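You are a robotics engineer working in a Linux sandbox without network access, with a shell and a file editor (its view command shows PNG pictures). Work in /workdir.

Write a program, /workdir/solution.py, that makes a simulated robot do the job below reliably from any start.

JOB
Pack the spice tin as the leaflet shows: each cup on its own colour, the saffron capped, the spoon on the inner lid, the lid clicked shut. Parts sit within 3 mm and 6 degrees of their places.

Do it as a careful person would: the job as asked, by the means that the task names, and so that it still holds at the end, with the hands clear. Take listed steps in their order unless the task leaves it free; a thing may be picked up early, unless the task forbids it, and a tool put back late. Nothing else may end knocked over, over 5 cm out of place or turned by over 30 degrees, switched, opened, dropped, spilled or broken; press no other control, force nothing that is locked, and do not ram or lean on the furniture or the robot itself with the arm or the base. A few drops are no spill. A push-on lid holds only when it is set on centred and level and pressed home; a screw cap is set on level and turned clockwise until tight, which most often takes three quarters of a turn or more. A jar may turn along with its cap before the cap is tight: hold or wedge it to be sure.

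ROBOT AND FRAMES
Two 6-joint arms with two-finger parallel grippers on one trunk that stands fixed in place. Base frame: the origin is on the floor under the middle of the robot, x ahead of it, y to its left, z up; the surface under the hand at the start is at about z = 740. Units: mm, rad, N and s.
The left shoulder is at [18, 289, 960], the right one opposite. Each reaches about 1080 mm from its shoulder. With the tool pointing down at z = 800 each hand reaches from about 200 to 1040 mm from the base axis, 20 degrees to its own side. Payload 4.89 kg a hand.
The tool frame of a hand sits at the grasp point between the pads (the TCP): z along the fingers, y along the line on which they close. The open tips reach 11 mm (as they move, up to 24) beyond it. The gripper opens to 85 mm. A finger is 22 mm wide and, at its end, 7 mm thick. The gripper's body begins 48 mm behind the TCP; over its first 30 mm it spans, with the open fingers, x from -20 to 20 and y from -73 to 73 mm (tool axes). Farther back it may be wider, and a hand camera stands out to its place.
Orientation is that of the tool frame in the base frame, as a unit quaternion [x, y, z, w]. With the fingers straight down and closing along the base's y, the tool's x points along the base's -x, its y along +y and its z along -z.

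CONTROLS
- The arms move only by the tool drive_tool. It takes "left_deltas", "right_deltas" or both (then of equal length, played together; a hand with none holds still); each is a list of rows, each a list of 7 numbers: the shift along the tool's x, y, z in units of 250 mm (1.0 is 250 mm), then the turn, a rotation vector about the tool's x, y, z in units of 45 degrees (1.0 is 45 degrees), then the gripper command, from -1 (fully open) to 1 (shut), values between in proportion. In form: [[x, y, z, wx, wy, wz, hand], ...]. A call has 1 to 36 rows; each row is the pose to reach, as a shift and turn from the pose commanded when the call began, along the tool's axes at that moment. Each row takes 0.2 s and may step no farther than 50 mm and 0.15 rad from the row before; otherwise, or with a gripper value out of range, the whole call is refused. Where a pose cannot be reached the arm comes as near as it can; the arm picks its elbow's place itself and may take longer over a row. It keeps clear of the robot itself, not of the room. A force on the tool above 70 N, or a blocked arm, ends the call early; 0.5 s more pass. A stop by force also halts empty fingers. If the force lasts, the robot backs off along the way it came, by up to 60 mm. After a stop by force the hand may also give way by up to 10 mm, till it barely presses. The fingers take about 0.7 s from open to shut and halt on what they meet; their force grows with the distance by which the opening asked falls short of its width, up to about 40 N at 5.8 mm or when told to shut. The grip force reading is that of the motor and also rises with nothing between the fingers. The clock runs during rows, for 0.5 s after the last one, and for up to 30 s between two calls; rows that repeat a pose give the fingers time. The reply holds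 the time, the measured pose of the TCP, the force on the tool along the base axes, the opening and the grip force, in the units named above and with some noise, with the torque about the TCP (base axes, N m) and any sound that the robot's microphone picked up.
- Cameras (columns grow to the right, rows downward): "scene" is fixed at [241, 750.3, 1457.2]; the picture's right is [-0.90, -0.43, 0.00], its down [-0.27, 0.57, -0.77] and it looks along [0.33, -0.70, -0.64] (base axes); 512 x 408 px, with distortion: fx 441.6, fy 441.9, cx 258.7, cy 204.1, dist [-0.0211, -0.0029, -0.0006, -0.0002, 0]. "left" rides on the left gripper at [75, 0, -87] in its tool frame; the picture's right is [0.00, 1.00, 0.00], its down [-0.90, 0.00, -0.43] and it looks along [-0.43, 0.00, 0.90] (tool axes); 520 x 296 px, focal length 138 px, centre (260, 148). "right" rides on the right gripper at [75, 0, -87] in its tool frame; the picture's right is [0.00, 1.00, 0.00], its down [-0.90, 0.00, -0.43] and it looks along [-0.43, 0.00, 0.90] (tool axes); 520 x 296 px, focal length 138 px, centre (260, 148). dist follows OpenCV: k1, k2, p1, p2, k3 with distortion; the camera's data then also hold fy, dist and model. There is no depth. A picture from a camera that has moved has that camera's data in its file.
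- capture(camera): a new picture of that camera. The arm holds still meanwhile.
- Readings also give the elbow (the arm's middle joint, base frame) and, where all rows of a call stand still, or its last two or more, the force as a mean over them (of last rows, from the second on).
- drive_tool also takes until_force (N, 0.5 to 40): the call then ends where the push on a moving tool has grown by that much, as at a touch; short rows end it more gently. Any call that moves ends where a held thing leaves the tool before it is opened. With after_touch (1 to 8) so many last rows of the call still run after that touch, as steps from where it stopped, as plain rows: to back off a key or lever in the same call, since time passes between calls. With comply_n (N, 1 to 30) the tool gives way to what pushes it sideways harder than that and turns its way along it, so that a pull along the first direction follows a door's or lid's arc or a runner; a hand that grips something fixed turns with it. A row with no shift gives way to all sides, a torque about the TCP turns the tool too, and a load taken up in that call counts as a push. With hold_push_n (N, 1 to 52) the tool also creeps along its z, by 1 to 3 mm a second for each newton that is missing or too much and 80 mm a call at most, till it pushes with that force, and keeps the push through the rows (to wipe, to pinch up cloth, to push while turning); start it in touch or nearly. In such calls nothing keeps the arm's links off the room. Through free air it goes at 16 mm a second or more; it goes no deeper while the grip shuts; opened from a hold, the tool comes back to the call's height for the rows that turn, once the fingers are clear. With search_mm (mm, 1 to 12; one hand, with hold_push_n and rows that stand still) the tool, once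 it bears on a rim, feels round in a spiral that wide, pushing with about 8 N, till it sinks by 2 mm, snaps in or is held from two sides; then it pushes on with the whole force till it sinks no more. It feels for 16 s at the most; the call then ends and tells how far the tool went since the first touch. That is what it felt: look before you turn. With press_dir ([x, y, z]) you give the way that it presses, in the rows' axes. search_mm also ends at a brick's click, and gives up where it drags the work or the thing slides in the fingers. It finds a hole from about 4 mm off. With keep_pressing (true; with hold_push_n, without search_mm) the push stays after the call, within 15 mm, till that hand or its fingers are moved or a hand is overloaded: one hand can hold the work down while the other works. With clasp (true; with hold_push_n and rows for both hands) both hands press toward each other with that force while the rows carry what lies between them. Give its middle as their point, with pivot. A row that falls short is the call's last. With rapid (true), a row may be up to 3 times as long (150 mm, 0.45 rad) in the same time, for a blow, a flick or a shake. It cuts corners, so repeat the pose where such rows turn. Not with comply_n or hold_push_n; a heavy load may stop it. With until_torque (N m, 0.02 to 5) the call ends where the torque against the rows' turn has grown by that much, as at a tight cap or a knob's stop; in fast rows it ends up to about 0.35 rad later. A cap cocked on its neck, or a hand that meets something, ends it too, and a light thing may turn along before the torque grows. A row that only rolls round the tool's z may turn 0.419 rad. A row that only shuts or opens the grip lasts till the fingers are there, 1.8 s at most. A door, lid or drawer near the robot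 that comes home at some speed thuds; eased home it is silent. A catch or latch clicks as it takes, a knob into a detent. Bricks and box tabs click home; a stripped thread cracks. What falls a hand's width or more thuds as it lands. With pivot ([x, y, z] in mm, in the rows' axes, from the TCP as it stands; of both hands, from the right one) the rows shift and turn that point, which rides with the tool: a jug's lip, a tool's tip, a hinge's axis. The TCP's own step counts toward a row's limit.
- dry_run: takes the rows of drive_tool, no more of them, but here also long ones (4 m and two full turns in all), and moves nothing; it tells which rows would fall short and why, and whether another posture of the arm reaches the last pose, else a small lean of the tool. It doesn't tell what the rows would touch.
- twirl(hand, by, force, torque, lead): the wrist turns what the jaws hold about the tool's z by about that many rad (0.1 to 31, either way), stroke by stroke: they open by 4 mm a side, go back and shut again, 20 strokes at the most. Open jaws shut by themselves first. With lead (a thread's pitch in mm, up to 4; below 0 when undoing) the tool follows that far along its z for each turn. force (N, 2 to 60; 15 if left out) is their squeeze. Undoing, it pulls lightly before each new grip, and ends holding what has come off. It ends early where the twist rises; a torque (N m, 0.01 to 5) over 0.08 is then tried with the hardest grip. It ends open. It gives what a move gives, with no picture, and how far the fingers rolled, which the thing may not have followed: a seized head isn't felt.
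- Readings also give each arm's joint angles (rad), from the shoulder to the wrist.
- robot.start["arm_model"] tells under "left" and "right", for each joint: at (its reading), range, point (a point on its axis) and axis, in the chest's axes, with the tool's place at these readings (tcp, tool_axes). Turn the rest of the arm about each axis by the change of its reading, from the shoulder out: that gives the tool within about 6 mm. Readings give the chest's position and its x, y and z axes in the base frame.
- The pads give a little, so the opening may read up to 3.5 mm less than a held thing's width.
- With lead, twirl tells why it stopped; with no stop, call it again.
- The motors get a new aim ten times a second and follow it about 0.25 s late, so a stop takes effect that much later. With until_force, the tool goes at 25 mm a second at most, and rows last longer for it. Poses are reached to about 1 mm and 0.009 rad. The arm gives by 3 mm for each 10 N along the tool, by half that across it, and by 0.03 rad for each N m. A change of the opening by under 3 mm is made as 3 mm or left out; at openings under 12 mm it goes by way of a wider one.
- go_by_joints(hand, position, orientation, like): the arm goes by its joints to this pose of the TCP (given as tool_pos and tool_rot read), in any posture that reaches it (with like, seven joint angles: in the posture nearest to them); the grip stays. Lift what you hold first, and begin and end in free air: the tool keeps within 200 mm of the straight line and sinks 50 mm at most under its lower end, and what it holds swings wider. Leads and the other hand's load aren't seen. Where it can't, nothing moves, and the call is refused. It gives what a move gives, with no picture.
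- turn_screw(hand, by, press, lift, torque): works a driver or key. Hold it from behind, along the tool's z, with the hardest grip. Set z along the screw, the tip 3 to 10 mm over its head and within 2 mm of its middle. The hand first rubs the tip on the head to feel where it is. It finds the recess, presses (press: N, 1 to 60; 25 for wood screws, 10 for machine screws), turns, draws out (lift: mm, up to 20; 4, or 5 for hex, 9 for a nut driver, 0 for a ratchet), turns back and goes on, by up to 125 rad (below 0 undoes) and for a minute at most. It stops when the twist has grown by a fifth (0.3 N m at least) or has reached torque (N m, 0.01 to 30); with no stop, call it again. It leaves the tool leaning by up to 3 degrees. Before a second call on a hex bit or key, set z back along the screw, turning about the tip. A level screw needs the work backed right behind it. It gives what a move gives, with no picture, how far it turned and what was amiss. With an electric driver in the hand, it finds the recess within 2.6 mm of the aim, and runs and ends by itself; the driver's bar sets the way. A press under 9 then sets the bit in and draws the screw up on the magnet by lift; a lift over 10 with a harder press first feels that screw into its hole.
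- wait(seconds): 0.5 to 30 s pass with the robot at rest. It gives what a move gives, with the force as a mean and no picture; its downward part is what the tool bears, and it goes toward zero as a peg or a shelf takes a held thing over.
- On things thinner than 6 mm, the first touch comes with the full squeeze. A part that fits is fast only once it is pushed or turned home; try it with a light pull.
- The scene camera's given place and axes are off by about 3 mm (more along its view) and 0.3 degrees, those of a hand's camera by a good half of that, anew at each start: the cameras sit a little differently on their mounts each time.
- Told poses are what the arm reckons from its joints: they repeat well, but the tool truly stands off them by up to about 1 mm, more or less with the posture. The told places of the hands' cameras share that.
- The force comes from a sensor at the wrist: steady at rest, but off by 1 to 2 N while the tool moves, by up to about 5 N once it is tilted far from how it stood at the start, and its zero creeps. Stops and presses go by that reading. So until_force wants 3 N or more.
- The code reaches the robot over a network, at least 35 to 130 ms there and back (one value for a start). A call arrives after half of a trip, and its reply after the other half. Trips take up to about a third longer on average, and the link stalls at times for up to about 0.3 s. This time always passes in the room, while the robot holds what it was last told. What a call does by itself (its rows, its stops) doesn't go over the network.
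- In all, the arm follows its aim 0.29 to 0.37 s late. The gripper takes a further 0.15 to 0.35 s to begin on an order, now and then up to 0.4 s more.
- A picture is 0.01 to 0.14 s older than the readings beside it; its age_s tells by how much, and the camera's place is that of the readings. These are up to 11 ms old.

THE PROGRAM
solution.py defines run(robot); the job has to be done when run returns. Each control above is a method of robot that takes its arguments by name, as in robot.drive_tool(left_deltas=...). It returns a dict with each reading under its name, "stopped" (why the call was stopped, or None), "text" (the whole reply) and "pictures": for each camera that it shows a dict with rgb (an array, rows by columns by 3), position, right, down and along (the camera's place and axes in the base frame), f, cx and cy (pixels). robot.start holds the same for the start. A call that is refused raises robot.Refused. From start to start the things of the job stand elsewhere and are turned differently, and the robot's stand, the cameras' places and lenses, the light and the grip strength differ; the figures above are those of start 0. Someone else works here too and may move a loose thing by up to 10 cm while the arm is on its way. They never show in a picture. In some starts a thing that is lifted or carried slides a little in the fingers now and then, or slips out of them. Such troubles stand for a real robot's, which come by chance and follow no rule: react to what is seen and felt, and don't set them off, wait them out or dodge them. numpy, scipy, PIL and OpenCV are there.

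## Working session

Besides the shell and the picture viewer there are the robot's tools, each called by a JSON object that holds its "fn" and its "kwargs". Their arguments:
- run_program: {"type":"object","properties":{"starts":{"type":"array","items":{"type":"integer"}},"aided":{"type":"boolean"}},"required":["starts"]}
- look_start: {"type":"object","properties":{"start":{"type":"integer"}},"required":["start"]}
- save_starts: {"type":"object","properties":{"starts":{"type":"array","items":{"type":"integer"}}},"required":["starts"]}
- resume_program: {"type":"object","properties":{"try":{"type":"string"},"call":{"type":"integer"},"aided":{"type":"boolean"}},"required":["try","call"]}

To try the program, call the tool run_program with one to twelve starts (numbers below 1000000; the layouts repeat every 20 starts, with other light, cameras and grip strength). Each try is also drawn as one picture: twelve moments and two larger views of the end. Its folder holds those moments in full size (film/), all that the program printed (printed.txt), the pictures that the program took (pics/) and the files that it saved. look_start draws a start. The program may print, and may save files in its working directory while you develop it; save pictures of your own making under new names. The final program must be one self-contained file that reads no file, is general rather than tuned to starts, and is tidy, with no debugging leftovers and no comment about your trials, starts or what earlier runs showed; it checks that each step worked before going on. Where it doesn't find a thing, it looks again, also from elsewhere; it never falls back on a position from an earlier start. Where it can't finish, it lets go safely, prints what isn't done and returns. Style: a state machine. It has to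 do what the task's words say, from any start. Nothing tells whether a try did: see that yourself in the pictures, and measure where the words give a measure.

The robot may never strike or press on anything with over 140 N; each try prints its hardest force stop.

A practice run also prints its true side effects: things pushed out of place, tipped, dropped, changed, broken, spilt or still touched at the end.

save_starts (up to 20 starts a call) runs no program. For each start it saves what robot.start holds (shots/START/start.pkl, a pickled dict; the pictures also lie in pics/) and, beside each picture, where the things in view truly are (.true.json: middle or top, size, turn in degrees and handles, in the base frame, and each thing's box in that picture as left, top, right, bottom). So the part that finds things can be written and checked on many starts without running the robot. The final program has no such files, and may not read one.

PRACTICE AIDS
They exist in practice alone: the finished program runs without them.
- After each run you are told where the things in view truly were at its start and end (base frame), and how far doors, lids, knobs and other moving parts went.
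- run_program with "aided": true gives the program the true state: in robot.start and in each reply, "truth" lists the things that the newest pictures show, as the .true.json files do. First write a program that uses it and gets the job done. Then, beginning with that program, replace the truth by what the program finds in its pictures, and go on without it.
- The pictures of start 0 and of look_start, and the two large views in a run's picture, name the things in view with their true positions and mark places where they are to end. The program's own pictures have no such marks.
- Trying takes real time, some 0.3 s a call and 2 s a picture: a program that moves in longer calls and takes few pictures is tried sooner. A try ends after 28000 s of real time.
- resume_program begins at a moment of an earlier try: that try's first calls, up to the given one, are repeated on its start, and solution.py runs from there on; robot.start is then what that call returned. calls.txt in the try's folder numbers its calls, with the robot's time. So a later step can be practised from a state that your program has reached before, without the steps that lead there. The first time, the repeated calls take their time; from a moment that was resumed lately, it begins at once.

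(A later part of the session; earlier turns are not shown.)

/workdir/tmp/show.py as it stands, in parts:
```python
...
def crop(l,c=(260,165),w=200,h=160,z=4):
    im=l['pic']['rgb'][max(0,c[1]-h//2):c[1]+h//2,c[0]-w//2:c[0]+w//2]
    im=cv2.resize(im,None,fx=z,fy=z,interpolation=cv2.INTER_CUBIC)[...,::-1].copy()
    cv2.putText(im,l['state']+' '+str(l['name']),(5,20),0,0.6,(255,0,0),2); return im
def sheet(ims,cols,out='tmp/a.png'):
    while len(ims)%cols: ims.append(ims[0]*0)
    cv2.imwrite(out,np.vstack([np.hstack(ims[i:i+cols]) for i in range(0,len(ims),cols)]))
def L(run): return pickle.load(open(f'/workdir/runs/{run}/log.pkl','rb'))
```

```bash
cd /workdir && cat src/p3_hand.py
```

```text
# ------------------------------------------------------------------ the hands

WIDE = 85.0         # the gripper's full opening
REACH = 906.0       # how far from its base axis an arm works with the fingers down
WRIST_RANGE = 165.0


class Trouble(Exception):
    """A step did not work out; the message says how."""


def tool_axes(yaw, lean=(0.0, 0.0, 0.0)):
    """The tool's axes with the fingers down, turned by yaw and then leant by a rotation vector."""
    return turn(lean) @ about_z(yaw) @ FINGERS_DOWN


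class Hand:
    """One arm with its gripper and camera; aim, yaw and lean are the pose last commanded."""

    def __init__(self, robot, name):
        self.robot, self.name = robot, name
        self.side = 1 if name == "left" else -1
        self.base = np.array(robot.start["chest position"]) + robot.start["arm_model"][name]["point"][0]
        self.mount = np.zeros(6)
        self.opening, self.yaw = WIDE, 0.0
        self.read(robot.start)
        self.aim_as_measured()

    def read(self, reply):
        self.at = np.array(reply[self.name + "_tool_pos"], float)
        self.axes = Rotation.from_quat(reply[self.name + "_tool_rot"]).as_matrix()
        self.gap = float(reply[self.name + "_finger_gap"])
        self.stopped = reply["stopped"]
        self.clicked = any(row.startswith("heard") and ("snap" in row or "click" in row)
                           for row in reply["text"].splitlines())

    def aim_as_measured(self):
        self.aim = self.at.copy()
        self.lean = lean_of(-self.axes[:, 2])
        self.yaw += wrap(heading_of(-(turn(-self.lean) @ self.axes)[:, 0]) - self.yaw)

    def middle_yaw(self, at):
        """The yaw at which the wrist is in the middle of its range there."""
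        offset = np.degrees(np.arcsin(min(133 / apart(at, self.base), 1)))
        return heading_of(at - self.base) + self.side * offset

    def can_turn(self, at, yaw):
        return abs(yaw - self.middle_yaw(at)) < WRIST_RANGE

    def reaches(self, at):
        return 250 < apart(at, self.base) < REACH

    def within_reach(self, at):
        """The nearest place that the hand reaches."""
        out = (at - self.base) * (1, 1, 0)
        length = np.linalg.norm(out)
        return at + out * (np.clip(length, 260, REACH) / length - 1)

    def drive(self, poses, **options):
        """Runs one call through these poses (place, yaw, lean); tells whether it ran to its end."""
        axes = tool_axes(self.yaw, self.lean)
        grip = float(np.clip(1 - 2 * self.opening / WIDE, -1, 1))
        rows = [[*((at - self.aim) @ axes / 250).tolist(),
                 *(Rotation.from_matrix(axes.T @ tool_axes(yaw, lean)).as_rotvec() * 4 / np.pi).tolist(), grip]
                for at, yaw, lean in poses]
        self.read(self.robot.drive_tool(**{self.name + "_deltas": rows}, **options))
        self.aim, self.yaw, self.lean = poses[-1]
        if np.abs(self.axes - tool_axes(self.yaw, self.lean)).max() > 0.02:
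            self.aim_as_measured()
        elif self.stopped or np.linalg.norm(self.at - self.aim) > 1.2:
            self.aim = self.at.copy()
        return not self.stopped

    def move(self, at=None, yaw=None, lean=None, step=45.0, **options):
        """Moves straight to a pose, step mm a row; tells whether it got there unstopped."""
        start = np.array([*self.aim, self.yaw, *self.lean])
        end = np.array([*(self.aim if at is None else at), self.yaw if yaw is None else yaw,
                        *(self.lean if lean is None else lean)], float)
        way = end - start
        angle = np.radians(abs(way[3])) + np.linalg.norm(way[4:])
        count = max(1, int(np.ceil(max(np.linalg.norm(way[:3]) / step, angle / 0.135))))
        path = [start + way * k / count for k in range(1, count + 1)] + [end] * (not options)
        rows_per_call = 21 if angle > 2.8 else 36
        return all(self.drive([(x[:3], x[3], x[4:]) for x in path[i:i + rows_per_call]], **options)
                   for i in range(0, len(path), rows_per_call))

    def go(self, at=None, yaw=None, lean=None, step=45.0, within=5.0):
        """Moves through free air and corrects until the tool is within so many mm of the place."""
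        at = self.aim if at is None else at
        target = at
        for _ in range(3):
            if not self.move(target, yaw, lean, step):
                raise Trouble(f"the {self.name} hand was stopped: {self.stopped}")
            if np.linalg.norm(self.at - at) <= within:
                return
            target = self.aim + 0.7 * (at - self.at)
        if np.linalg.norm(self.at - at) > 5:
            raise Trouble(f"the {self.name} hand does not reach its aim")

    def rise(self, z, step=45.0):
        if self.aim[2] < z - 1:
            self.go(at_height(self.aim, z), step=step)

    def travel(self, at, yaw, over, step=45.0):
        """Goes to an upright pose by a way on which the TCP stays at the height over or higher."""
        self.rise(over, step)
        self.go(at_height(at, max(at[2], over)), yaw, np.zeros(3), step)
        if at[2] < over - 1:
            self.go(at, step=step)

    def feel(self, at, step, force):
        """Moves until a touch; tells whether there was one."""
        return not self.move(at, step=step, until_force=force)

    def press(self, force, rows=8):
        self.drive([(self.aim, self.yaw, self.lean)] * rows, hold_push_n=force)
        self.aim = self.at.copy()

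    def set_opening(self, opening):
        self.opening = opening
        self.drive([(self.aim, self.yaw, self.lean)])

    def look(self):
        return View(self.robot.capture(camera=self.name)["pictures"][self.name], self.gap, self.mount)

    def look_around(self, at, over, turns=(-110, 0, 110)):
        """Pictures from above a place, with the camera on different sides of it."""
        yaws = [self.middle_yaw(at) + a for a in turns]
        if abs(yaws[-1] - self.yaw) < abs(yaws[0] - self.yaw):
            yaws.reverse()
        self.travel(at, yaws[0], over)
        views = [self.look()]
        for yaw in yaws[1:]:
            self.go(at, yaw)
            views.append(self.look())
        return views


# ------------------------------------------------------------------ grips

@dataclass(frozen=True)
class Grip:
    width: float            # of the part between the pads
    openings: tuple         # to come down with
    release: float
    heights: tuple          # of the TCP over the part's top edge, the firmest hold first
    spins: tuple = tuple(range(0, 360, 10))     # of the tool about the part's axis
    along: float = 0.0      # how far out on the handle
    seats: bool = True      # whether the part can be put into its place with it


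# The first grip of a shape is the usual one; later ones serve to stand it on the board.
GRIPS = {
    CUP: [Grip(48.0, (68.0, 61.0, 55.0, 53.0), 54.0, (1.3, 7.0, 12.0))],
    CAP: [Grip(53.3, (70.0, 64.0, 59.0), 64.0, (10.0, 13.0))],
    INNER_LID: [Grip(40.6, (62.0,), 52.0, (24.0,))],
    SPOON: [Grip(10.0, (26.0, 20.0), 20.0, (16.5,), (0, 180), along=35.0),
            Grip(32.0, (48.0, 42.0), 44.0, (11.0, 15.0), (-30, -15, 0, 15, 30, 150, 165, 180, 195, 210), seats=False)],
    LID: [Grip(29.5, (52.0,), 46.0, (30.0,))],
}


def bulk(shape, pose):
    """Upright tubes (x, y, inner radius, outer radius, top) that enclose a part."""
    lean = np.sin(np.radians(pose.tilt))
    tubes = [(pose.at - pose.axis * shape.height / 2, shape.radius + lean * shape.height / 2,
              pose.at[2] + lean * shape.radius)]
    if shape.crown:
        tubes.append((pose.at, GRIPS[shape][0].width / 2, pose.at[2] + shape.crown))
    if shape is SPOON:
        tubes += [(at, 9.0, at[2] + 3) for at in pose.at + np.outer((26, 38, 50), pose.axes[:, 0])]
    return [(at[0], at[1], -np.inf, radius, top) for at, radius, top in tubes]


def tin_bulk(tin):
    x, y = tin.at[:2]
    return [(x, y, TIN_RADIUS - 5, TIN_RADIUS, TIN_TOP), (x, y, -np.inf, TIN_RADIUS, SEAT_TOP - 3)]


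def top_of(tubes):
    return max(tube[4] for tube in tubes)


def gripper_points(gap):
    """Points on the outside of the gripper, in the tool frame."""
    inner, tip = gap / 2, tip_reach(gap)
    half = [(x, inner + y, tip - up) for x in (-11, 0, 11)
            for y, up in ((0, 0), (7, 0), (8, 20), (9, 34), (17, 38))]
    half += [(x, y, z) for x in (-20, 0, 20) for y, z in ((inner * 0.6 + 48, -45), (40, -48), (73, -60))]
    half += [(x, 25, -68) for x in (55, 95)]
    return np.array(half + [(x, -y, z) for x, y, z in half], float)


@dataclass
class Obstacles:
    board: Pose
    tubes: list

    def room_for(self, shape, pose):
        """The least level distance between a part and the tubes."""
        a, b = np.array(bulk(shape, pose))[:, None], np.array(self.tubes)
        return float((np.hypot(a[..., 0] - b[:, 0], a[..., 1] - b[:, 1]) - a[..., 3] - b[:, 3]).min())

    def room_for_gripper(self, at, axes, gaps):
        """The least room that the gripper has on its way along its axis to this pose."""
        points = np.concatenate([gripper_points(gap) - (0, 0, back) for gap in gaps for back in (0, 20, 40)])
        points = at + points @ axes.T
        x, y, inner, outer, top = np.array(self.tubes).T[:, :, None]
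        r = np.hypot(points[:, 0] - x, points[:, 1] - y)
        room = np.maximum(np.maximum(r - outer, inner - r), points[:, 2] - top).min()
        # The heights of the board and the table are known better than those of the parts.
        over_board = np.maximum(4 * (points[:, 2] - BOARD), -board_margin(self.board, points)).min()
        return float(min(room, over_board, 4 * (points[:, 2].min() - TABLE)))


@dataclass
class Approach:
    grip: Grip
    at: np.ndarray
    yaw: float
    lean: np.ndarray
    opening: float


def plan_grip(hand, shape, pose, obstacles):
    """The best way to take a part, or Trouble if the fingers have no room."""
    lean, options = lean_of(pose.axis), []
    for rank, grip in enumerate(GRIPS[shape]):
        for height, spin, opening in product(grip.heights, grip.spins, grip.openings):
            at, yaw = pose.at + pose.axes @ (grip.along, 0, height), wrap(pose.yaw + spin)
            if not hand.can_turn(at, yaw):
                continue
            room = obstacles.room_for_gripper(at, tool_axes(yaw, lean), (opening, grip.width))
            if room > 0.5:
                # A tilt along the pads stays in the grip, so it is better met by the tool's pitch.
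                skew = abs(np.degrees(lean @ toward(yaw + 90)))
                value = (min(room, (opening - grip.width) / 2, 8) + 0.1 * min(room, 15) - 0.004 * abs(yaw)
                         - 0.05 * skew - 0.5 * (height - grip.heights[0]) - 4 * rank)
                options.append((value, Approach(grip, at, yaw, lean, opening)))
    if not options:
        raise Trouble("the fingers have no room beside it")
    return max(options, key=lambda option: option[0])[1]


class Load:
    """A held part: the middle of its top edge and its axes, in the tool frame."""

    def __init__(self, shape, grip, at, axes, view):
        """view shows the part just gripped; later pictures are compared with it."""
        self.shape, self.grip, self.at, self.axes = shape, grip, at, axes
        self.edge, self.steel = all_edges(shape, on_wood=shape in (INNER_LID, LID))
        self.first_look = self.fit(view, np.zeros(5), [2, 0.7, 2, 0.01, 0.03])[0]

    def moved(self, x):
        """Its place and axes when shifted, rolled about the tool's x and pitched between the pads."""
        pivot = UP * self.at[2]
        swing = turn([x[3], x[4], 0])
        return pivot + swing @ (self.at - pivot) + x[:3], swing @ self.axes

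    def curves(self, x, view):
        at, axes = self.moved(x)
        return placed(self.edge, view.tool_at + view.tool_axes @ at, view.tool_axes @ axes)

    def fit(self, view, start, spread):
        x = fit_edges([view], self.curves, self.steel, start, spread)
        return x, float(view.support(self.curves(x, view))[0])

    def follow(self, view):
        """Takes note if the picture shows that the part has slid in the fingers."""
        spread = np.array([0.6, 0.3, 3, 0.005, 0.15 if self.shape is SPOON else 0.03])
        slides = np.array([(dx, 0, dz, 0, np.radians(pitch)) for dx in range(-6, 7, 2)
                           for dz in np.arange(0, 15, 1.5) for pitch in range(-24, 25, 3)])
        support = view.support(np.array([self.curves(self.first_look + x, view) for x in slides]))[0]
        start = slides[np.argmax(support - 0.02 * np.linalg.norm(slides / spread, axis=1))]
        x, support = self.fit(view, self.first_look + start, spread)
        slide = x - self.first_look
        if support > 0.3 and np.linalg.norm(slide / (1.2, np.inf, 2.0, np.inf, 0.05)) > 1:
            self.at, self.axes = self.moved(slide * (1, 0, 1, 0, 1))

    def pose(self, at, axes):
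        """The part's pose with the tool at this place and with these axes."""
        own = axes @ self.axes
        return Pose(at + axes @ self.at, own[:, 2], heading_of(own[:, 0]))

    def tool_pose(self, at, yaw):
        """The place, yaw and lean of the tool that hold the part upright at a place."""
        lean = -lean_of(tool_axes(yaw) @ self.axes[:, 2])
        return at - tool_axes(yaw, lean) @ self.at, yaw, lean

    def hide_in(self, view):
        pose = self.pose(view.tool_at, view.tool_axes)
        rings = [circle(self.shape.radius + 1, z, 24) for z in (0, -self.shape.height)]
        view.hide(placed(np.concatenate(rings + [self.edge]), pose.at, pose.axes)[:, 0])
```

```bash
cd /workdir && cat src/p4_job.py
```

```text
# ------------------------------------------------------------------ the job

ORDER = ("saffron", "cap", "cinnamon", "cardamom", "pepper", "ginger", "turmeric", "sugar",
         "inner lid", "spoon", "lid")
BENEATH = {"cap": "saffron", "spoon": "inner lid"}
# For each shape: the height of its top edge when home, and how far above that it can first catch.
HOME = {
    CUP: (TIN_FLOOR + CUP.height, 16.0),
    CAP: (TIN_FLOOR + CUP.height + 2.5, 11.0),
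    INNER_LID: (TIN_LEDGE + INNER_LID.height, 9.0),
    SPOON: (TIN_LEDGE + 3 + SPOON.height, 14.0),
    LID: (TIN_TOP + 20.0, 13.0),
}
TRIES = 7   # for each part


class State(Enum):
    FIND_TIN = auto()
    SURVEY = auto()
    CHOOSE = auto()
    LOCATE = auto()
    PICK = auto()
    LIFT = auto()
    CARRY = auto()
    SEAT = auto()
    VERIFY = auto()
    SET_DOWN = auto()
    RECOVER = auto()
    FINISH = auto()
    END = auto()


class Packer:
    """The state machine; each state is the method of its name and returns the next state."""

    def __init__(self, robot):
        self.robot = robot
        self.hands = [Hand(robot, "left"), Hand(robot, "right")]
        self.hand = self.hands[0]
        self.tin = self.board = None
        self.loose = {}         # where the parts lie that are not packed yet
        self.packed = {}        # the places of the others, from the middle of the tin's rim
        self.clicked = set()    # the lids that were heard to click
        self.name = "tin"       # what is being worked on
        self.load = None
        self.failures = Counter()

    def run(self):
        state = State.FIND_TIN
        while state is not State.END:
            try:
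                state = getattr(self, state.name.lower())()
            except (Trouble, self.robot.Refused) as trouble:
                print(f"{self.name}: {trouble}")
                self.failures[self.name] += 1
                if state is State.FINISH:
                    state = State.END
                else:
                    state = State.RECOVER if self.failures[self.name] <= TRIES + 2 else State.FINISH
        missing = [name for name in ORDER if name not in self.packed]
        print("Not done: " + ", ".join(missing) if missing else "The tin is packed and shut.")

    # -------------------------------------------------------------- what is where

    @property
    def shape(self):
        return PARTS[self.name][0]

    def goal(self, name):
        """The pose of a part when it is home."""
        offset = self.tin.axes @ SEATS[name] if name in SEATS else np.zeros(3)
        offset = self.packed.get(BENEATH.get(name), offset)
        # Seen from the tin's label, the spoon's handle points to the right.
        return Pose(at_height(self.tin.at + offset, HOME[PARTS[name][0]][0]), UP, self.tin.yaw - 90)

    def obstacles(self):
        """Everything known on the board but the part being worked on."""
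        tubes = tin_bulk(self.tin)
        for name in ORDER:
            if name in self.packed:
                tubes += bulk(PARTS[name][0], self.goal(name))
            elif name in self.loose and name != self.name:
                tubes += bulk(PARTS[name][0], self.loose[name])
        return Obstacles(self.board, tubes)

    def free_height(self):
        """The TCP height at which the hand, with what it holds, passes over everything."""
        top = top_of(self.obstacles().tubes) if self.tin else TIN_TOP
        if self.load:
            return top + 14 + self.load.at[2] + self.shape.height
        if self.name in self.loose:
            top = max(top, top_of(bulk(self.shape, self.loose[self.name])))
        return top + 42

    def astray(self):
        """Whether the part is believed to lie elsewhere than on the board or the table."""
        pose = self.loose[self.name]
        return apart(pose.at, self.tin.at) < TIN_RADIUS + self.shape.radius - 12 or off_stance(self.shape, pose) > 3

    def look_alikes(self):
        """The places of the round edges that could be taken for the part."""
        if self.shape not in (CUP, CAP):
            return []
        places = [pose.at for name, pose in self.loose.items() if name != self.name]
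        places += [self.tin.at + at for name, at in self.packed.items() if name != BENEATH.get(self.name)]
        return places + [at_height(self.tin.at + self.tin.axes @ seat, SEAT_TOP) for seat in SEATS.values()]

    def seen_home(self, name, views):
        """The part's pose if these views from above show it in its place, else None."""
        shape, goal = PARTS[name][0], self.goal(name)
        pose = fit_part(views, RING if shape is INNER_LID else shape, goal, on_wood=shape is LID)
        sits = (pose.score > 0.15 and apart(pose.at, goal.at) < 4 and pose.tilt < 8
                and abs(pose.at[2] - goal.at[2]) < 0.4 * HOME[shape][1])
        if shape is SPOON:
            sits = sits and abs(wrap(pose.yaw - goal.yaw)) < 4 and pose.score > 0.45
        return pose if sits and (shape not in (CAP, LID) or name in self.clicked) else None

    def tick_off(self, pose):
        self.packed[self.name] = pose.at - self.tin.at
        del self.loose[self.name]
        return State.CHOOSE

    def holding(self):
        return self.load is not None and abs(self.hand.gap - self.load.grip.width) <= 3

    def check_grip(self):
        if not self.holding():
            raise Trouble("it has slipped from the fingers")

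    # -------------------------------------------------------------- moves that several states make

    def use(self, hand):
        """Makes this the working hand and takes the other one out of its way."""
        for other in self.hands:
            if other is not hand:
                self.park(other)
        self.hand = hand

    def park(self, hand):
        place = np.array([400.0, 480.0 * hand.side, 980.0])
        if np.linalg.norm(hand.aim - place) > 10:
            hand.travel(place, 0.0, self.free_height() + 60)

    def measure_tin(self):
        """Measures the tin anew from straight above it, also if it has been moved; gives the views."""
        moved = False
        for _ in range(4):
            over = self.free_height()
            views = self.hand.look_around(at_height(self.tin.at, over), over)
            for view in views if self.load else ():
                self.load.hide_in(view)
            start = Pose(search_rims(views, self.tin.at, 120, 1)[0], UP, self.tin.yaw)
            moved = moved or apart(start.at, self.tin.at) > 5
            tin = fit_tin(views, start, self.packed if moved and "inner lid" not in self.packed else None)
            centred = apart(tin.at, self.tin.at) < 15
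            if tin.score > 0.35:
                self.tin = tin
                if centred:
                    return views
        raise Trouble("the tin is not to be seen where it was")

    def let_go(self, pose):
        hand = self.hand
        hand.set_opening(self.load.grip.release)
        self.load, self.loose[self.name] = None, pose
        hand.rise(max(self.free_height(), hand.aim[2] + 45))
        hand.set_opening(WIDE)

    # -------------------------------------------------------------- states

    def find_tin(self):
        """Looks for the tin, then lets each hand measure it and with it its own camera's mount."""
        left, right = self.hands
        for hand, x, y in ((left, 560, 10), (left, 480, 200), (right, 480, -200), (right, 640, -60),
                           (left, 620, 330), (right, 620, -330), (left, 400, 40)):
            self.use(hand)
            hand.travel(np.array([x, y, 980.0]), 0.0, 980)
            self.tin = find_empty_tin(hand.look(), hand.at + (60, 0, 0))
            if self.tin and self.calibrate(hand) and self.calibrate(right if hand is left else left):
                return State.SURVEY
        self.tin = None
        self.failures[self.name] += TRIES // 2
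        raise Trouble("it is not to be seen")

    def calibrate(self, hand):
        self.use(hand)
        hand.mount = np.zeros(6)
        over = self.free_height()
        for _ in range(3):
            hand.travel(at_height(self.tin.at - (40, 0, 0), over + 50), 0.0, over)
            views = [hand.look()]
            self.tin = find_empty_tin(views[0], self.tin.at) or self.tin
            views += hand.look_around(at_height(self.tin.at, over), over, (-120, 0, 120))
            tin, mount = calibrate(views, self.tin)
            if tin.score > 0.35 and min(seat_misfit(view, tin) for view in views) < 4:
                self.tin, hand.mount = tin, mount
                return True
        return False

    def survey(self):
        """Looks over the whole board for the parts that are not packed yet, each time from other places."""
        failures = self.failures[self.name]
        middle = self.tin.at + 40 * toward(100 * failures) * (failures > 0)
        views = []
        for hand in sorted(self.hands, key=lambda hand: hand is not self.hand):
            self.use(hand)
            for x, y in ((55, 125), (-85, 125), (-85, 370), (55, 370)):
                hand.travel(hand.within_reach(at_height(middle + (x, y * hand.side, 0), 920)), 0.0, 920)
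                views.append(hand.look())
        self.board = self.board or find_board(views, self.tin)
        wanted = [name for name in ORDER if name not in self.packed]
        self.loose = find_parts(views, wanted, self.board.at[:2] - (20, 0), BOARD_HALF + (70, 130),
                                [(self.tin.at, TIN_RADIUS)])
        return State.CHOOSE

    def choose(self):
        """Takes the leaflet's next part, and the hand that best reaches both it and its place."""
        self.name = next((name for name in ORDER if name not in self.packed), None)
        if self.name is None:
            return State.FINISH
        if self.name not in self.loose or not any(hand.reaches(self.loose[self.name].at) for hand in self.hands):
            # What is not on the board may lie in the tin or on it.
            self.loose[self.name] = Pose(self.tin.at + UP * (self.shape.height + 14), UP)
        place, goal = self.loose[self.name].at, self.goal(self.name).at

        def strain(hand):
            stretch = max(apart(place, hand.base), apart(goal, hand.base)) - 25 * (hand is self.hand)
            return not hand.reaches(place), not hand.reaches(goal), stretch

        self.use(min(self.hands, key=strain))
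        # A held lid hides the tin, so it is measured beforehand.
        if (self.shape in (INNER_LID, LID) or self.failures[self.name]) and not self.astray():
            views = self.measure_tin()
            if self.name == "lid" and not self.seen_home("spoon", views):
                self.loose["spoon"] = self.goal("spoon")
                del self.packed["spoon"]
                raise Trouble("the spoon is no longer in its place")
        return State.LOCATE

    def locate(self):
        """Measures the part from straight above it."""
        hand, shape = self.hand, self.shape
        guess, misses = self.loose[self.name], 0
        for _ in range(6):
            over = max(BOARD + 85, top_of(bulk(shape, guess)) + 45)
            views = hand.look_around(hand.within_reach(at_height(guess.at, over)), self.free_height())
            pose = self.spot(views, guess)
            if pose is None:
                misses += 1
                if misses == 2:
                    break
                continue
            centred = np.linalg.norm(pose.at - guess.at) < 15
            guess = self.loose[self.name] = pose
            if not hand.reaches(pose.at):
                raise Trouble("this hand does not reach it")
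            if centred:
                return self.identify(views, pose)
        del self.loose[self.name]
        raise Trouble("it is not where it was seen")

    def spot(self, views, guess):
        """The part's pose near a guess, or None; the loose parts round it are measured anew too."""
        shape = self.shape
        near = [name for name, pose in self.loose.items() if apart(pose.at, guess.at) < 110]
        taken = [(pose.at, PARTS[name][0].radius) for name, pose in self.loose.items() if name not in near]
        found = find_parts(views, near, guess.at, (130, 130), taken + [(self.tin.at, TIN_RADIUS)])
        pose = found.pop(self.name, None)
        self.loose.update(found)
        if pose and not self.astray():
            pose = fit_part(views, shape, pose)
            if pose.score > 0.28:
                return pose
        return find_fallen(views, self.name, guess.at, 120, self.look_alikes())

    def identify(self, views, pose):
        """Decides on a part that has been measured closely: it is home, it is another cup, or it is to be picked."""
        if self.astray():
            home = self.seen_home(self.name, views) if apart(pose.at, self.goal(self.name).at) < 6 else None
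            if home:
                return self.tick_off(home)
        elif self.shape is CUP:
            code = part_colour(views, CUP, pose)
            spice = min((name for name in self.loose if name in SEATS), key=lambda n: colour_misfit(code, n))
            if spice != self.name:
                self.loose[self.name], self.loose[spice] = self.loose[spice], pose
                raise Trouble(f"that cup holds the {spice}")
        if pose.tilt < min(self.shape.lean / 3, 7):
            pose.axis = UP
        return State.PICK

    def pick(self):
        hand, shape, pose = self.hand, self.shape, self.loose[self.name]
        way = plan_grip(hand, shape, pose, self.obstacles())
        axes = tool_axes(way.yaw, way.lean)
        hand.opening = way.opening
        hand.go(way.at - 45 * axes[:, 2], way.yaw, way.lean, within=1.0)
        if not still_there(hand.look(), shape, pose, on_wood=not self.astray()):
            raise Trouble("it has been moved")
        if hand.feel(way.at, 4.0, 5.0):
            raise Trouble("the fingers met something on their way down")
        hand.go(way.at, within=0.6)
        hand.set_opening(0.0)
        if abs(hand.gap - way.grip.width) > 3:
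            raise Trouble("the fingers did not shut on it")
        # The pads centre the part between them.
        at = (pose.at - hand.at) @ hand.axes
        at[1] = 0.0
        self.load = Load(shape, way.grip, at, axes.T @ pose.axes, hand.look())
        self.clicked.discard(self.name)
        return State.LIFT

    def lift(self):
        """Raises the part; near the board's edge it is first levelled and brought in just off the board."""
        hand, shape, pose = self.hand, self.shape, self.loose[self.name]
        is_lid = shape in (INNER_LID, LID)
        if self.astray():
            hand.go(hand.aim + 12 * pose.axis, step=6.0)
        elif not is_lid and (pose.tilt > 0 or board_margin(self.board, pose.at) < 55):
            low = at_height(pose.at - pose.axis * shape.height / 2, BOARD + shape.height + 12)
            hand.go(*self.load.tool_pose(low, hand.yaw), step=10.0)
            hand.go(hand.aim + self.way_inward(), step=20.0)
        hand.rise(self.free_height() + shape.radius * np.linalg.norm(hand.lean), step=20.0)
        self.check_grip()
        if np.linalg.norm(hand.lean) > 0.03:
            hand.go(lean=np.zeros(3))
        tin_unknown = is_lid and self.astray()
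        if tin_unknown or not self.load.grip.seats or not hand.reaches(self.goal(self.name).at):
            return State.SET_DOWN
        return State.CARRY

    def way_inward(self):
        """The level shift of the held part, through free room, that takes it best away from the edges."""
        hand, obstacles = self.hand, self.obstacles()
        pose = self.load.pose(hand.at, hand.axes)
        options = [(min(board_margin(self.board, pose.at), 55), np.zeros(3))]
        for heading in range(0, 360, 15):
            for length in range(10, 101, 10):
                shift = length * toward(heading)
                there = Pose(pose.at + shift, pose.axis, pose.yaw)
                room = min(obstacles.room_for(self.shape, there),
                           obstacles.room_for_gripper(hand.at + shift, hand.axes, (hand.gap,)))
                if room < 8:
                    break
                margin = min(board_margin(self.board, there.at), 55)
                options.append((margin - 0.1 * length - 0.5 * max(20 - room, 0), shift))
        return max(options, key=lambda option: option[0])[1]

    def carry(self):
        """Brings the part over its place and checks there how it is held and where the tin is."""
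        hand, goal = self.hand, self.goal(self.name)
        at, yaw, _ = self.load.tool_pose(goal.at, self.placing_yaw(goal))
        hand.travel(at_height(at, self.free_height()), yaw, self.free_height(), step=30.0)
        self.check_grip()
        view = hand.look()
        self.load.follow(view)
        if self.shape not in (INNER_LID, LID):
            self.load.hide_in(view)
            tin = fit_tin([view], self.tin)
            if tin.score > 0.3 and apart(tin.at, self.tin.at) < 3:
                self.tin = tin
            else:
                self.measure_tin()
                goal = self.goal(self.name)
                hand.go(yaw=self.placing_yaw(goal))
        return State.SEAT

    def placing_yaw(self, goal):
        hand, obstacles = self.hand, self.obstacles()
        if self.shape is SPOON:
            yaw = wrap(goal.yaw - heading_of(tool_axes(0) @ self.load.axes[:, 0]))
            if not hand.can_turn(goal.at, yaw):
                raise Trouble("the wrist cannot turn its handle the right way")
            return yaw
        at, gaps = goal.at + UP * self.load.at[2], (self.load.grip.release,)
        return max(range(-90, 91, 5), key=lambda yaw: (
            min(obstacles.room_for_gripper(at, tool_axes(yaw), gaps), 8) - 0.002 * abs(yaw)))

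    def seat(self):
        """Lowers the part by touch, feeling round for its place if it lands on an edge, and lets go."""
        hand, shape, goal = self.hand, self.shape, self.goal(self.name)
        home, yaw, lean = self.load.tool_pose(goal.at, hand.yaw)
        catch = HOME[shape][1]
        hand.go(at_height(home, hand.aim[2]), yaw, lean)
        if hand.feel(home + UP * (catch + 4), 5.0, 4.0):
            self.check_grip()
            raise Trouble("it met something above its place")
        shifts = [np.zeros(3)] + [r * toward(a) for r in (1.5, 3.0) for a in range(0, 360, 60)]
        for shift in shifts:
            hand.go(home + shift + UP * (catch + 4), within=0.5)
            hand.feel(home + shift - UP * 5, 1.0 if shape is LID else 2.0, 3.5)
            self.check_grip()
            if hand.at[2] - home[2] < catch / 2:
                break
            hand.go(at_height(hand.aim, home[2] + catch + 4))
        else:
            raise Trouble("it does not go into its place")
        if shape in (CAP, LID):
            self.press_home()
        self.let_go(goal)
        return State.VERIFY

    def press_home(self):
        for force in (14, 22, 32, 45):
            self.hand.press(force)
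            if self.hand.clicked:
                self.clicked.add(self.name)
                return
        raise Trouble("it does not click shut")

    def verify(self):
        """Checks by sight that the part is in its place."""
        views = self.hand.look_around(self.hand.aim, self.hand.aim[2])
        if self.shape is not LID:
            tin = fit_tin(views, self.tin)
            if tin.score > 0.3:
                self.tin = tin
        pose = self.seen_home(self.name, views)
        if pose is None:
            raise Trouble("it does not sit in its place")
        return self.tick_off(pose)

    def set_down(self):
        """Stands the held part on a free spot of the board, where both hands reach it if there is one."""
        hand, shape, obstacles = self.hand, self.shape, self.obstacles()
        hand.rise(self.free_height(), step=20.0)
        yaw = float(np.clip(hand.yaw, -110, 110))
        held = self.load.pose(hand.at, tool_axes(yaw))

        def merit(at):
            room = obstacles.room_for(shape, Pose(at, UP, held.yaw))
            shared = all(apart(at, other.base) < REACH - 40 for other in self.hands)
            return (hand.reaches(at), min(room, 8), min(board_margin(self.board, at), 45), shared,
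                    min(room, 35) - 0.02 * apart(at, held.at))

        spot = max((self.board.at + self.board.axes @ (x, y, shape.height)
                    for x in range(-150, 121, 10) for y in range(-400, 401, 10)), key=merit)
        at, yaw, lean = self.load.tool_pose(spot, yaw)
        hand.travel(at_height(at, self.free_height()), yaw, self.free_height(), step=30.0)
        hand.go(lean=lean)
        hand.feel(at - UP * 15, 3.0, 4.0)
        self.check_grip()
        self.let_go(Pose(spot, UP, held.yaw))
        return State.CHOOSE

    def recover(self):
        """Frees the hand, and chooses how to go on."""
        hand = self.hand
        hand.set_opening(hand.opening)
        if self.holding():
            return State.SET_DOWN
        if self.load:
            # It has fallen, from where it was held.
            self.loose[self.name], self.load = self.load.pose(hand.at, hand.axes), None
        hand.set_opening(max(hand.opening, min(hand.gap + 8, WIDE)))
        if hand.aim[2] < self.free_height():
            hand.go(hand.aim - 40 * hand.axes[:, 2])
        hand.rise(self.free_height())
        hand.set_opening(WIDE)
        if self.failures[self.name] > TRIES:
            return State.FINISH
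        if self.tin is None:
            return State.FIND_TIN
        return State.CHOOSE if self.name in self.loose else State.SURVEY

    def finish(self):
        """Lets go of what is still held, once it stands on something, and takes the hands away."""
        if self.holding():
            self.hand.feel(at_height(self.hand.aim, TABLE), 3.0, 4.0)
            self.let_go(self.load.pose(self.hand.at, self.hand.axes))
        for hand in self.hands:
            self.park(hand)
        return State.END


def run(robot):
    Packer(robot).run()
```

```bash
cd /workdir && cat tmp/show.py && cat tmp/collect.py && cat tmp/debug.py && cat tmp/drop.py && grep -h dropped runs/017_*/debug.txt | cut -c1-150
```

```text
import sys,pickle,cv2,numpy as np
def crop(l,c=(260,165),w=200,h=160,z=4):
    im=l['pic']['rgb'][max(0,c[1]-h//2):c[1]+h//2,c[0]-w//2:c[0]+w//2]
    im=cv2.resize(im,None,fx=z,fy=z,interpolation=cv2.INTER_CUBIC)[...,::-1].copy()
    cv2.putText(im,l['state']+' '+str(l['name']),(5,20),0,0.6,(255,0,0),2); return im
def sheet(ims,cols,out='tmp/a.png'):
    while len(ims)%cols: ims.append(ims[0]*0)
    cv2.imwrite(out,np.vstack([np.hstack(ims[i:i+cols]) for i in range(0,len(ims),cols)]))
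def L(run): return pickle.load(open(f'/workdir/runs/{run}/log.pkl','rb'))

# ---- practice fixture: lets parts go over the tin's rim and takes pictures of how they lie
def _collect(self):
    _P[0] = self
    self.find_tin(); self.survey()
    rng = np.random.default_rng(int(abs(self.hands[0].mount[0]) * 1e6))
    npack = int(rng.integers(1, 5))
    names = list(ORDER)
    if npack > 1 and rng.random() < 0.5: npack -= 0
    a0 = rng.uniform(0, 360); first = True
    for i, name in enumerate(names):
        try:
            self.name = name
            place = self.loose[name].at
            self.use(min(self.hands, key=lambda h: apart(place, h.base)))
            st = self.locate(); self.pick(); self.lift()
            if i < npack:
                self.carry(); self.seat(); self.packed[name] = self.goal(name).at - self.tin.at; del self.loose[name]; continue
            sh = self.shape; hand = self.hand
            if sh is CUP: r = rng.uniform(84, 97) if first else rng.uniform(103, 114); first = False
            elif sh is CAP: r = rng.uniform(20, 95)
            elif sh is SPOON: r = rng.uniform(100, 135)
            else: r = rng.uniform(60, 130)
            a0 += 67 if sh is CUP else 150
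            if sh in (LID, INNER_LID): a0 = 90 * hand.side + rng.uniform(-40, 40)
            at = at_height(self.tin.at + r * toward(a0), self.free_height())
            hand.travel(hand.within_reach(at), hand.yaw * 0.5, self.free_height(), step=30.0)
            hand.set_opening(WIDE)
            self.loose[name], self.load = self.load.pose(hand.at, hand.axes), None
            _ST[0] = 'far'; over = self.free_height() + 3
            hand.look_around(at_height(hand.at, over), over)
            c, tilt, yaw, zz = _true(name)
            print('    dropped', name, 'r %.0f' % r, 'lies r %.0f' % apart(c, self.tin.at), _ts(name), 'pic', len(_LOG) - 3)
            if zz[0] > 700:
                _ST[0] = 'near'; hand.look_around(hand.within_reach(at_height(c, max(zz[1] + 42, 840))), over)
            self.loose[name] = Pose(at_height(c, zz[1] - (sh.crown)), UP)
        except Trouble as e:
            print('    skip', name, e)
            self.load = None; self.hand.set_opening(WIDE); self.hand.rise(930)
Packer.run = _collect


# ================================================================== DEBUG (not part of the final program)
import pickle as _pk, time as _tm
np.set_printoptions(precision=1, suppress=True, linewidth=200)
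_T = {}; _LOG = []; _P = [None]
_NAME = {'cap': 'small cup lid', 'spoon': 'spice spoon', 'inner lid': 'flat inner lid', 'lid': 'spice tin lid', 'tin': 'spice tin'}
def _true(name):
    t = _T.get(_NAME.get(name, name + ' cup'))
    if t is None: return None
    c = np.array(t['centre'], float)
    if name == 'spoon': c = c - 20 * toward(t['yaw'])
    return c, t['tilt'], t['yaw'], t['foot_top_z']
def _ts(name):
    t = _true(name)
    return '' if t is None else 'TRUE %s tilt %s yaw %s z %s' % t
def _look(self):
    r = self.robot.capture(camera=self.name)
    for t in r.get('truth') or []: _T[t['name']] = t
    p = _P[0]
    _LOG.append(dict(state=_ST[0], name=p.name, hand=self.name, pic=r['pictures'][self.name], gap=self.gap, mount=self.mount, truth=dict(_T),
                     tin=None if p.tin is None else (p.tin.at, p.tin.yaw), load=None if p.load is None else (p.load.at, p.load.axes),
                     loose={n: (q.at, q.axis, q.yaw) for n, q in p.loose.items()}, packed=dict(p.packed), at=self.at, axes=self.axes))
    return View(r['pictures'][self.name], self.gap, self.mount)
Hand.look = _look
_read = Hand.read
_N = [0]; _ST = ['']
def _read2(self, reply):
    _read(self, reply); _N[0] += 1; self.heard = [r for r in reply['text'].splitlines() if r.startswith('heard')]
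    self.f = np.array(reply[self.name + '_ft_force']); self.tq = np.array(reply[self.name + '_wrist_torque']); self.t = reply['t']
    if self.stopped or self.heard: print('    ! call %d' % (_N[0] + len(_LOG) - 2), self.at, 'F', self.f, 'Tq', (self.tq * 1000).round(), 'gap', self.gap, 't', self.t, (self.stopped or '')[:70].replace('the force on the tool changed by as much as was asked', 'touch'), self.heard)
Hand.read = _read2
_press = Hand.press
def _press2(self, *a, **k):
    r = _press(self, *a, **k); print('    press', a, self.at, 'F', self.f, 'Tq', (self.tq * 1000).round()); return r
Hand.press = _press2
def _fmt(p): return '%s tilt %.1f yaw %.1f sc %.2f' % (p.at, p.tilt, p.yaw, p.score)
_fo = Load.follow
def _fo2(self, view):
    a, b = self.at.copy(), self.axes.copy(); _fo(self, view); p = _P[0]
    if np.abs(a - self.at).max() > 0: print('    slide', self.at - a, np.degrees(Rotation.from_matrix(self.axes @ b.T).as_rotvec()), 'expect', self.pose(p.hand.at, p.hand.axes).at, _ts(p.name))
Load.follow = _fo2
_pg = plan_grip
def plan_grip(*a):
    w = _pg(*a); print('    grip w %.0f at %s yaw %.0f lean %s open %.0f' % (w.grip.width, w.at - a[2].at, w.yaw, np.degrees(w.lean), w.opening)); return w
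_ff = find_fallen
def find_fallen(*a):
    p = _ff(*a); print('    fallen pic', len(_LOG) - 3, p and _fmt(p), _ts(a[1])); return p
_ft = fit_tin
def fit_tin(views, tin, *a):
    r = _ft(views, tin, *a)
    if r.score < 0.5 or apart(r.at, tin.at) > 1.5: print('    tin(%d)' % len(views), _fmt(r), 'd', (r.at - tin.at)[:2], _ts('tin')[:32])
    return r
_fp = fit_part
def fit_part(views, shape, pose, **k):
    r = _fp(views, shape, pose, **k)
    if _ST[0] in ('pick', 'verify'): print('    fit', _fmt(r), 'd', r.at - pose.at, _ts(_P[0].name))
    return r
def _wrap(n):
    f = getattr(Packer, n)
    def g(self):
        _P[0] = self; _ST[0] = n; t0 = _tm.process_time()
        if n == 'locate': print('== %s (%s) call %d t=%.0f pic %d' % (self.name, self.hand.name, _N[0] + len(_LOG) - 2, max(h.t for h in self.hands), len(_LOG)))
        if n == 'lift': print('    lift call %d t=%.1f' % (_N[0] + len(_LOG) - 2, self.hand.t))
        if n == 'set_down': print('    set_down call %d' % (_N[0] + len(_LOG) - 2))
        r = f(self)
        if n == 'find_tin': print('tin', _fmt(self.tin), _ts('tin'), [h.mount[:3] for h in self.hands])
        if n == 'survey': print('survey', {k: '%s %.2f' % (v.at, v.score) for k, v in self.loose.items()})
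        if n == 'locate' and r is State.PICK: print('    located', _fmt(self.loose[self.name]), _ts(self.name))
        return r
    setattr(Packer, n, g)
for _n in ('find_tin', 'survey', 'choose', 'locate', 'pick', 'lift', 'set_down', 'carry', 'seat', 'verify', 'recover', 'finish'): _wrap(_n)
def run(robot):
    import sys, io
    out = sys.stdout; f = open('debug.txt', 'w')
    class Tee:
        def write(s, x):
            f.write(x); f.flush()
            s.buf = getattr(s, 'buf', '') + x
            while '\n' in s.buf:
                l, s.buf = s.buf.split('\n', 1)
                if not l.startswith(('    ', '==', 'tin ', 'survey')): out.write(l + '\n')
        def flush(s): out.flush()
    sys.stdout = Tee()
    try:
        Packer(robot).run()
    finally:
        sys.stdout = out; f.close()
        _pk.dump(_LOG, open('log.pkl', 'wb'))

# ---- practice fixture: lets every part go once, somewhere on its way to the tin
_rng = [None]; _dropped = set()
_carry = Packer.carry
def _carry2(self):
    if self.name in _dropped: return _carry(self)
    _dropped.add(self.name)
    if _rng[0] is None: _rng[0] = np.random.default_rng(int(abs(self.hands[0].mount[0]) * 1e6))
    hand, goal = self.hand, self.goal(self.name)
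    at, yaw, _ = self.load.tool_pose(goal.at, self.placing_yaw(goal))
    a, b, y0 = hand.aim.copy(), at_height(at, self.free_height()), hand.yaw
    n = int(np.ceil(max(np.linalg.norm(b - a) / 30, np.radians(abs(yaw - y0)) / 0.135)))
    k = int(_rng[0].integers(1, n + 1)); m = min(n, k + 4)
    axes = tool_axes(hand.yaw, hand.lean); g = 1 - 2 * (self.load.grip.width + 14) / WIDE
    poses = [(a + (b - a) * min(i, m) / n, y0 + (yaw - y0) * min(i, m) / n, np.zeros(3)) for i in range(1, k + 6)]
    rows = [[*((p - hand.aim) @ axes / 250).tolist(), *(Rotation.from_matrix(axes.T @ tool_axes(y, l)).as_rotvec() * 4 / np.pi).tolist(), 1.0 if i + 1 < k else g] for i, (p, y, l) in enumerate(poses)]
    hand.read(self.robot.drive_tool(**{hand.name + '_deltas': rows})); hand.aim_as_measured()
    hand.set_opening(0.0)
    print('    DROP row %d of %d' % (k, n), hand.at)
    raise Trouble('let go for practice')
Packer.carry = _carry2
    dropped pepper r 104 lies r 208 TRUE [886.  82. 768.] tilt 92 yaw -177.0 z [736.0, 799.0] pic 44
    dropped ginger r 107 lies r 130 TRUE [580.  80. 774.] tilt 90 yaw -121.0 z [744.0, 805.0] pic 55
    dropped turmeric r 107 lies r 133 TRUE [581. -65. 774.] tilt 90 yaw -57.0 z [743.0, 805.0] pic 66
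    dropped inner lid r 105 lies r 167 TRUE [ 616. -138.  792.] tilt 21 yaw -89.0 z [739.0, 844.0] pic 95
    dropped cinnamon r 90 lies r 66 TRUE [755.  10. 783.] tilt 105 yaw 134.0 z [751.0, 815.0] pic 34
    dropped cardamom r 106 lies r 129 TRUE [723. 135. 774.] tilt 89 yaw -46.0 z [741.0, 806.0] pic 45
    dropped pepper r 104 lies r 120 TRUE [574.  41. 774.] tilt 90 yaw -110.0 z [742.0, 806.0] pic 56
    dropped ginger r 110 lies r 141 TRUE [ 611. -107.  774.] tilt 90 yaw -29.0 z [750.0, 799.0] pic 67
    dropped turmeric r 107 lies r 141 TRUE [ 761. -111.  774.] tilt 90 yaw -148.0 z [746.0, 803.0] pic 78
    dropped sugar r 108 lies r 138 TRUE [827.  23. 774.] tilt 90 yaw 94.0 z [749.0, 799.0] pic 89
    dropped inner lid r 61 lies r 61 TRUE [659. -43. 816.] tilt 0 yaw 163.0 z [808.0, 825.0] pic 100
    dropped spoon r 116 lies r 191 TRUE [793. 171. 760.] tilt 0 yaw -93.0 z [750.0, 769.0] pic 111
    dropped lid r 61 lies r 105 TRUE [645. 105. 817.] tilt 23 yaw 126.0 z [742.0, 893.0] pic 122
    dropped pepper r 86 lies r 65 TRUE [625.  60. 783.] tilt 71 yaw 29.0 z [749.0, 817.0] pic 46
    dropped ginger r 113 lies r 140 TRUE [613. -56. 774.] tilt 90 yaw -34.0 z [743.0, 805.0] pic 57
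    dropped turmeric r 113 lies r 145 TRUE [771. -58. 774.] tilt 90 yaw 32.0 z [743.0, 805.0] pic 68
    dropped sugar r 113 lies r 139 TRUE [825.  95. 774.] tilt 90 yaw -72.0 z [747.0, 801.0] pic 79
    dropped inner lid r 79 lies r 79 TRUE [675. -16. 817.] tilt 2 yaw -57.0 z [804.0, 831.0] pic 90
    dropped spoon r 100 lies r 115 TRUE [766.9 147.5 760. ] tilt 0 yaw 161.0 z [750.0, 769.0] pic 101
    dropped lid r 68 lies r 75 TRUE [705. 135. 819.] tilt 24 yaw 59.0 z [739.0, 899.0] pic 112
    dropped cap r 91 lies r 77 TRUE [605. 153. 785.] tilt 122 yaw 123.0 z [754.0, 816.0] pic 28
    dropped cinnamon r 89 lies r 58 TRUE [540. 168. 791.] tilt 88 yaw 8.0 z [761.0, 822.0] pic 39
    dropped cardamom r 111 lies r 126 TRUE [421. 149. 794.] tilt 75 yaw -122.0 z [760.0, 828.0] pic 50
    dropped pepper r 112 lies r 141 TRUE [445.   7. 774.] tilt 90 yaw -45.0 z [743.0, 805.0] pic 61
    dropped ginger r 107 lies r 139 TRUE [595. -18. 774.] tilt 90 yaw -161.0 z [741.0, 807.0] pic 72
    dropped turmeric r 110 lies r 143 TRUE [683. 118. 774.] tilt 90 yaw -84.0 z [744.0, 804.0] pic 83
    dropped sugar r 111 lies r 141 TRUE [590. 242. 774.] tilt 90 yaw -20.0 z [741.0, 807.0] pic 94
    dropped inner lid r 96 lies r 96 TRUE [541.  14. 816.] tilt 0 yaw -151.0 z [808.0, 825.0] pic 105
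    dropped lid r 124 lies r 127 TRUE [610. 216. 813.] tilt 20 yaw 74.0 z [741.0, 885.0] pic 134
    dropped cinnamon r 91 lies r 63 TRUE [672. 166. 783.] tilt 82 yaw 17.0 z [753.0, 813.0] pic 34
    dropped cardamom r 111 lies r 140 TRUE [542. 211. 774.] tilt 90 yaw -135.0 z [740.0, 808.0] pic 45
    dropped pepper r 111 lies r 140 TRUE [509.  62. 774.] tilt 90 yaw -71.0 z [741.0, 808.0] pic 56
    dropped ginger r 110 lies r 138 TRUE [634. -27. 774.] tilt 90 yaw 174.0 z [743.0, 805.0] pic 67
    dropped turmeric r 105 lies r 127 TRUE [756.  60. 774.] tilt 90 yaw 70.0 z [743.0, 805.0] pic 78
    dropped sugar r 111 lies r 136 TRUE [740. 203. 774.] tilt 90 yaw -45.0 z [741.0, 808.0] pic 89
    dropped inner lid r 88 lies r 88 TRUE [651.  24. 816.] tilt 0 yaw 25.0 z [808.0, 825.0] pic 100
    dropped lid r 80 lies r 107 TRUE [705. 197. 815.] tilt 22 yaw -86.0 z [735.0, 896.0] pic 115
    dropped pepper r 85 lies r 60 TRUE [561.   8. 783.] tilt 63 yaw -9.0 z [750.0, 817.0] pic 46
    dropped ginger r 104 lies r 131 TRUE [712.  15. 774.] tilt 90 yaw -113.0 z [743.0, 805.0] pic 57
    dropped turmeric r 104 lies r 127 TRUE [667. 161. 774.] tilt 90 yaw 136.0 z [748.0, 800.0] pic 68
    dropped sugar r 109 lies r 139 TRUE [526. 185. 774.] tilt 90 yaw -149.0 z [743.0, 805.0] pic 79
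    dropped inner lid r 63 lies r 64 TRUE [574.  -1. 820.] tilt 6 yaw -48.0 z [799.0, 842.0] pic 90
    dropped spoon r 128 lies r 116 TRUE [688.1 122.2 760. ] tilt 42 yaw 57.0 z [732.0, 788.0] pic 101
    dropped lid r 63 lies r 100 TRUE [644. 145. 816.] tilt 22 yaw 0.0 z [735.0, 897.0] pic 112
```

```bash
cd /workdir && cat > tmp/s1.py <<'E'
import sys; sys.path.insert(0,'tmp')
from show import *
ims=[]
for run,idx in (('017_start61',(37,38,39,48,49,50)),('017_start69',(31,32,33,42,43,44))):
    l=L(run)
    for i in idx: ims.append(crop(l[i],c=(260,150),w=240,h=200,z=2))
sheet(ims,3)
print(l[31]['truth']['small cup lid'])
E
python3 tmp/s1.py; cat tmp/data.py; grep -c . runs/017_*/debug.txt; grep -h "dropped c" runs/017_*/debug.txt | grep cap
```

```text
{'name': 'small cup lid', 'centre': [605.0, 153.0, 785.0], 'size': [54.0, 53.0, 13.0], 'yaw': 123.0, 'tilt': 122, 'foot_top_z': [754.0, 816.0]}
import pickle,glob,sys,os
def lib(*parts):
    ns={}
    for p in parts: exec(compile(open(f'/workdir/src/{p}.py').read(),p,'exec'),ns)
    return ns
def logs():
    for f in sorted(glob.glob('/workdir/runs/00[56]_*/log.pkl')):
        yield f.split('/')[-2].split('start')[1],pickle.load(open(f,'rb'))
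import numpy as np
def true_top(t,board):
    """true reference point and axis"""
    c=np.array(t['centre'],float); n=t['name']; ax=np.array([0,0,1.])
    if t['tilt']:
        d=c-board; ex=abs(d[0])-185; ey=abs(d[1])-410
        u=np.array([np.sign(d[0]),0,0]) if ex>ey else np.array([0,np.sign(d[1]),0])
        a=np.radians(t['tilt']); ax=ax*np.cos(a)+u*np.sin(a)
    if 'spoon' in n: return c-20*np.array([np.cos(np.radians(t['yaw'])),np.sin(np.radians(t['yaw'])),0])+ax*9.7,ax
    h={'spice tin lid':3.2,'flat inner lid':-4.8,'small cup lid':6,'spice tin':29}.get(n,20)
    return c+ax*h,ax
NAME={'small cup lid':'cap','spice spoon':'spoon','flat inner lid':'inner lid','spice tin lid':'lid'}
for n in 'saffron cinnamon cardamom pepper ginger turmeric sugar'.split(): NAME[n+' cup']=n
def mounts(ns,L):
    M={}
    for h in ('left','right'):
        ls=[l for l in L if l['tag']=='spice tin' and l['hand']==h]
        c=np.array(ls[0]['truth']['spice tin']['centre'])
        M[h]=ns['calibrate']([ns['View'](l['pic'],85) for l in ls],ns['Pose'](c,ns['UP']))[1]
    return M
runs/017_start60/debug.txt:57
runs/017_start61/debug.txt:62
runs/017_start62/debug.txt:60
runs/017_start69/debug.txt:56
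runs/017_start72/debug.txt:59
runs/017_start77/debug.txt:59
    dropped cap r 91 lies r 77 TRUE [605. 153. 785.] tilt 122 yaw 123.0 z [754.0, 816.0] pic 28
```

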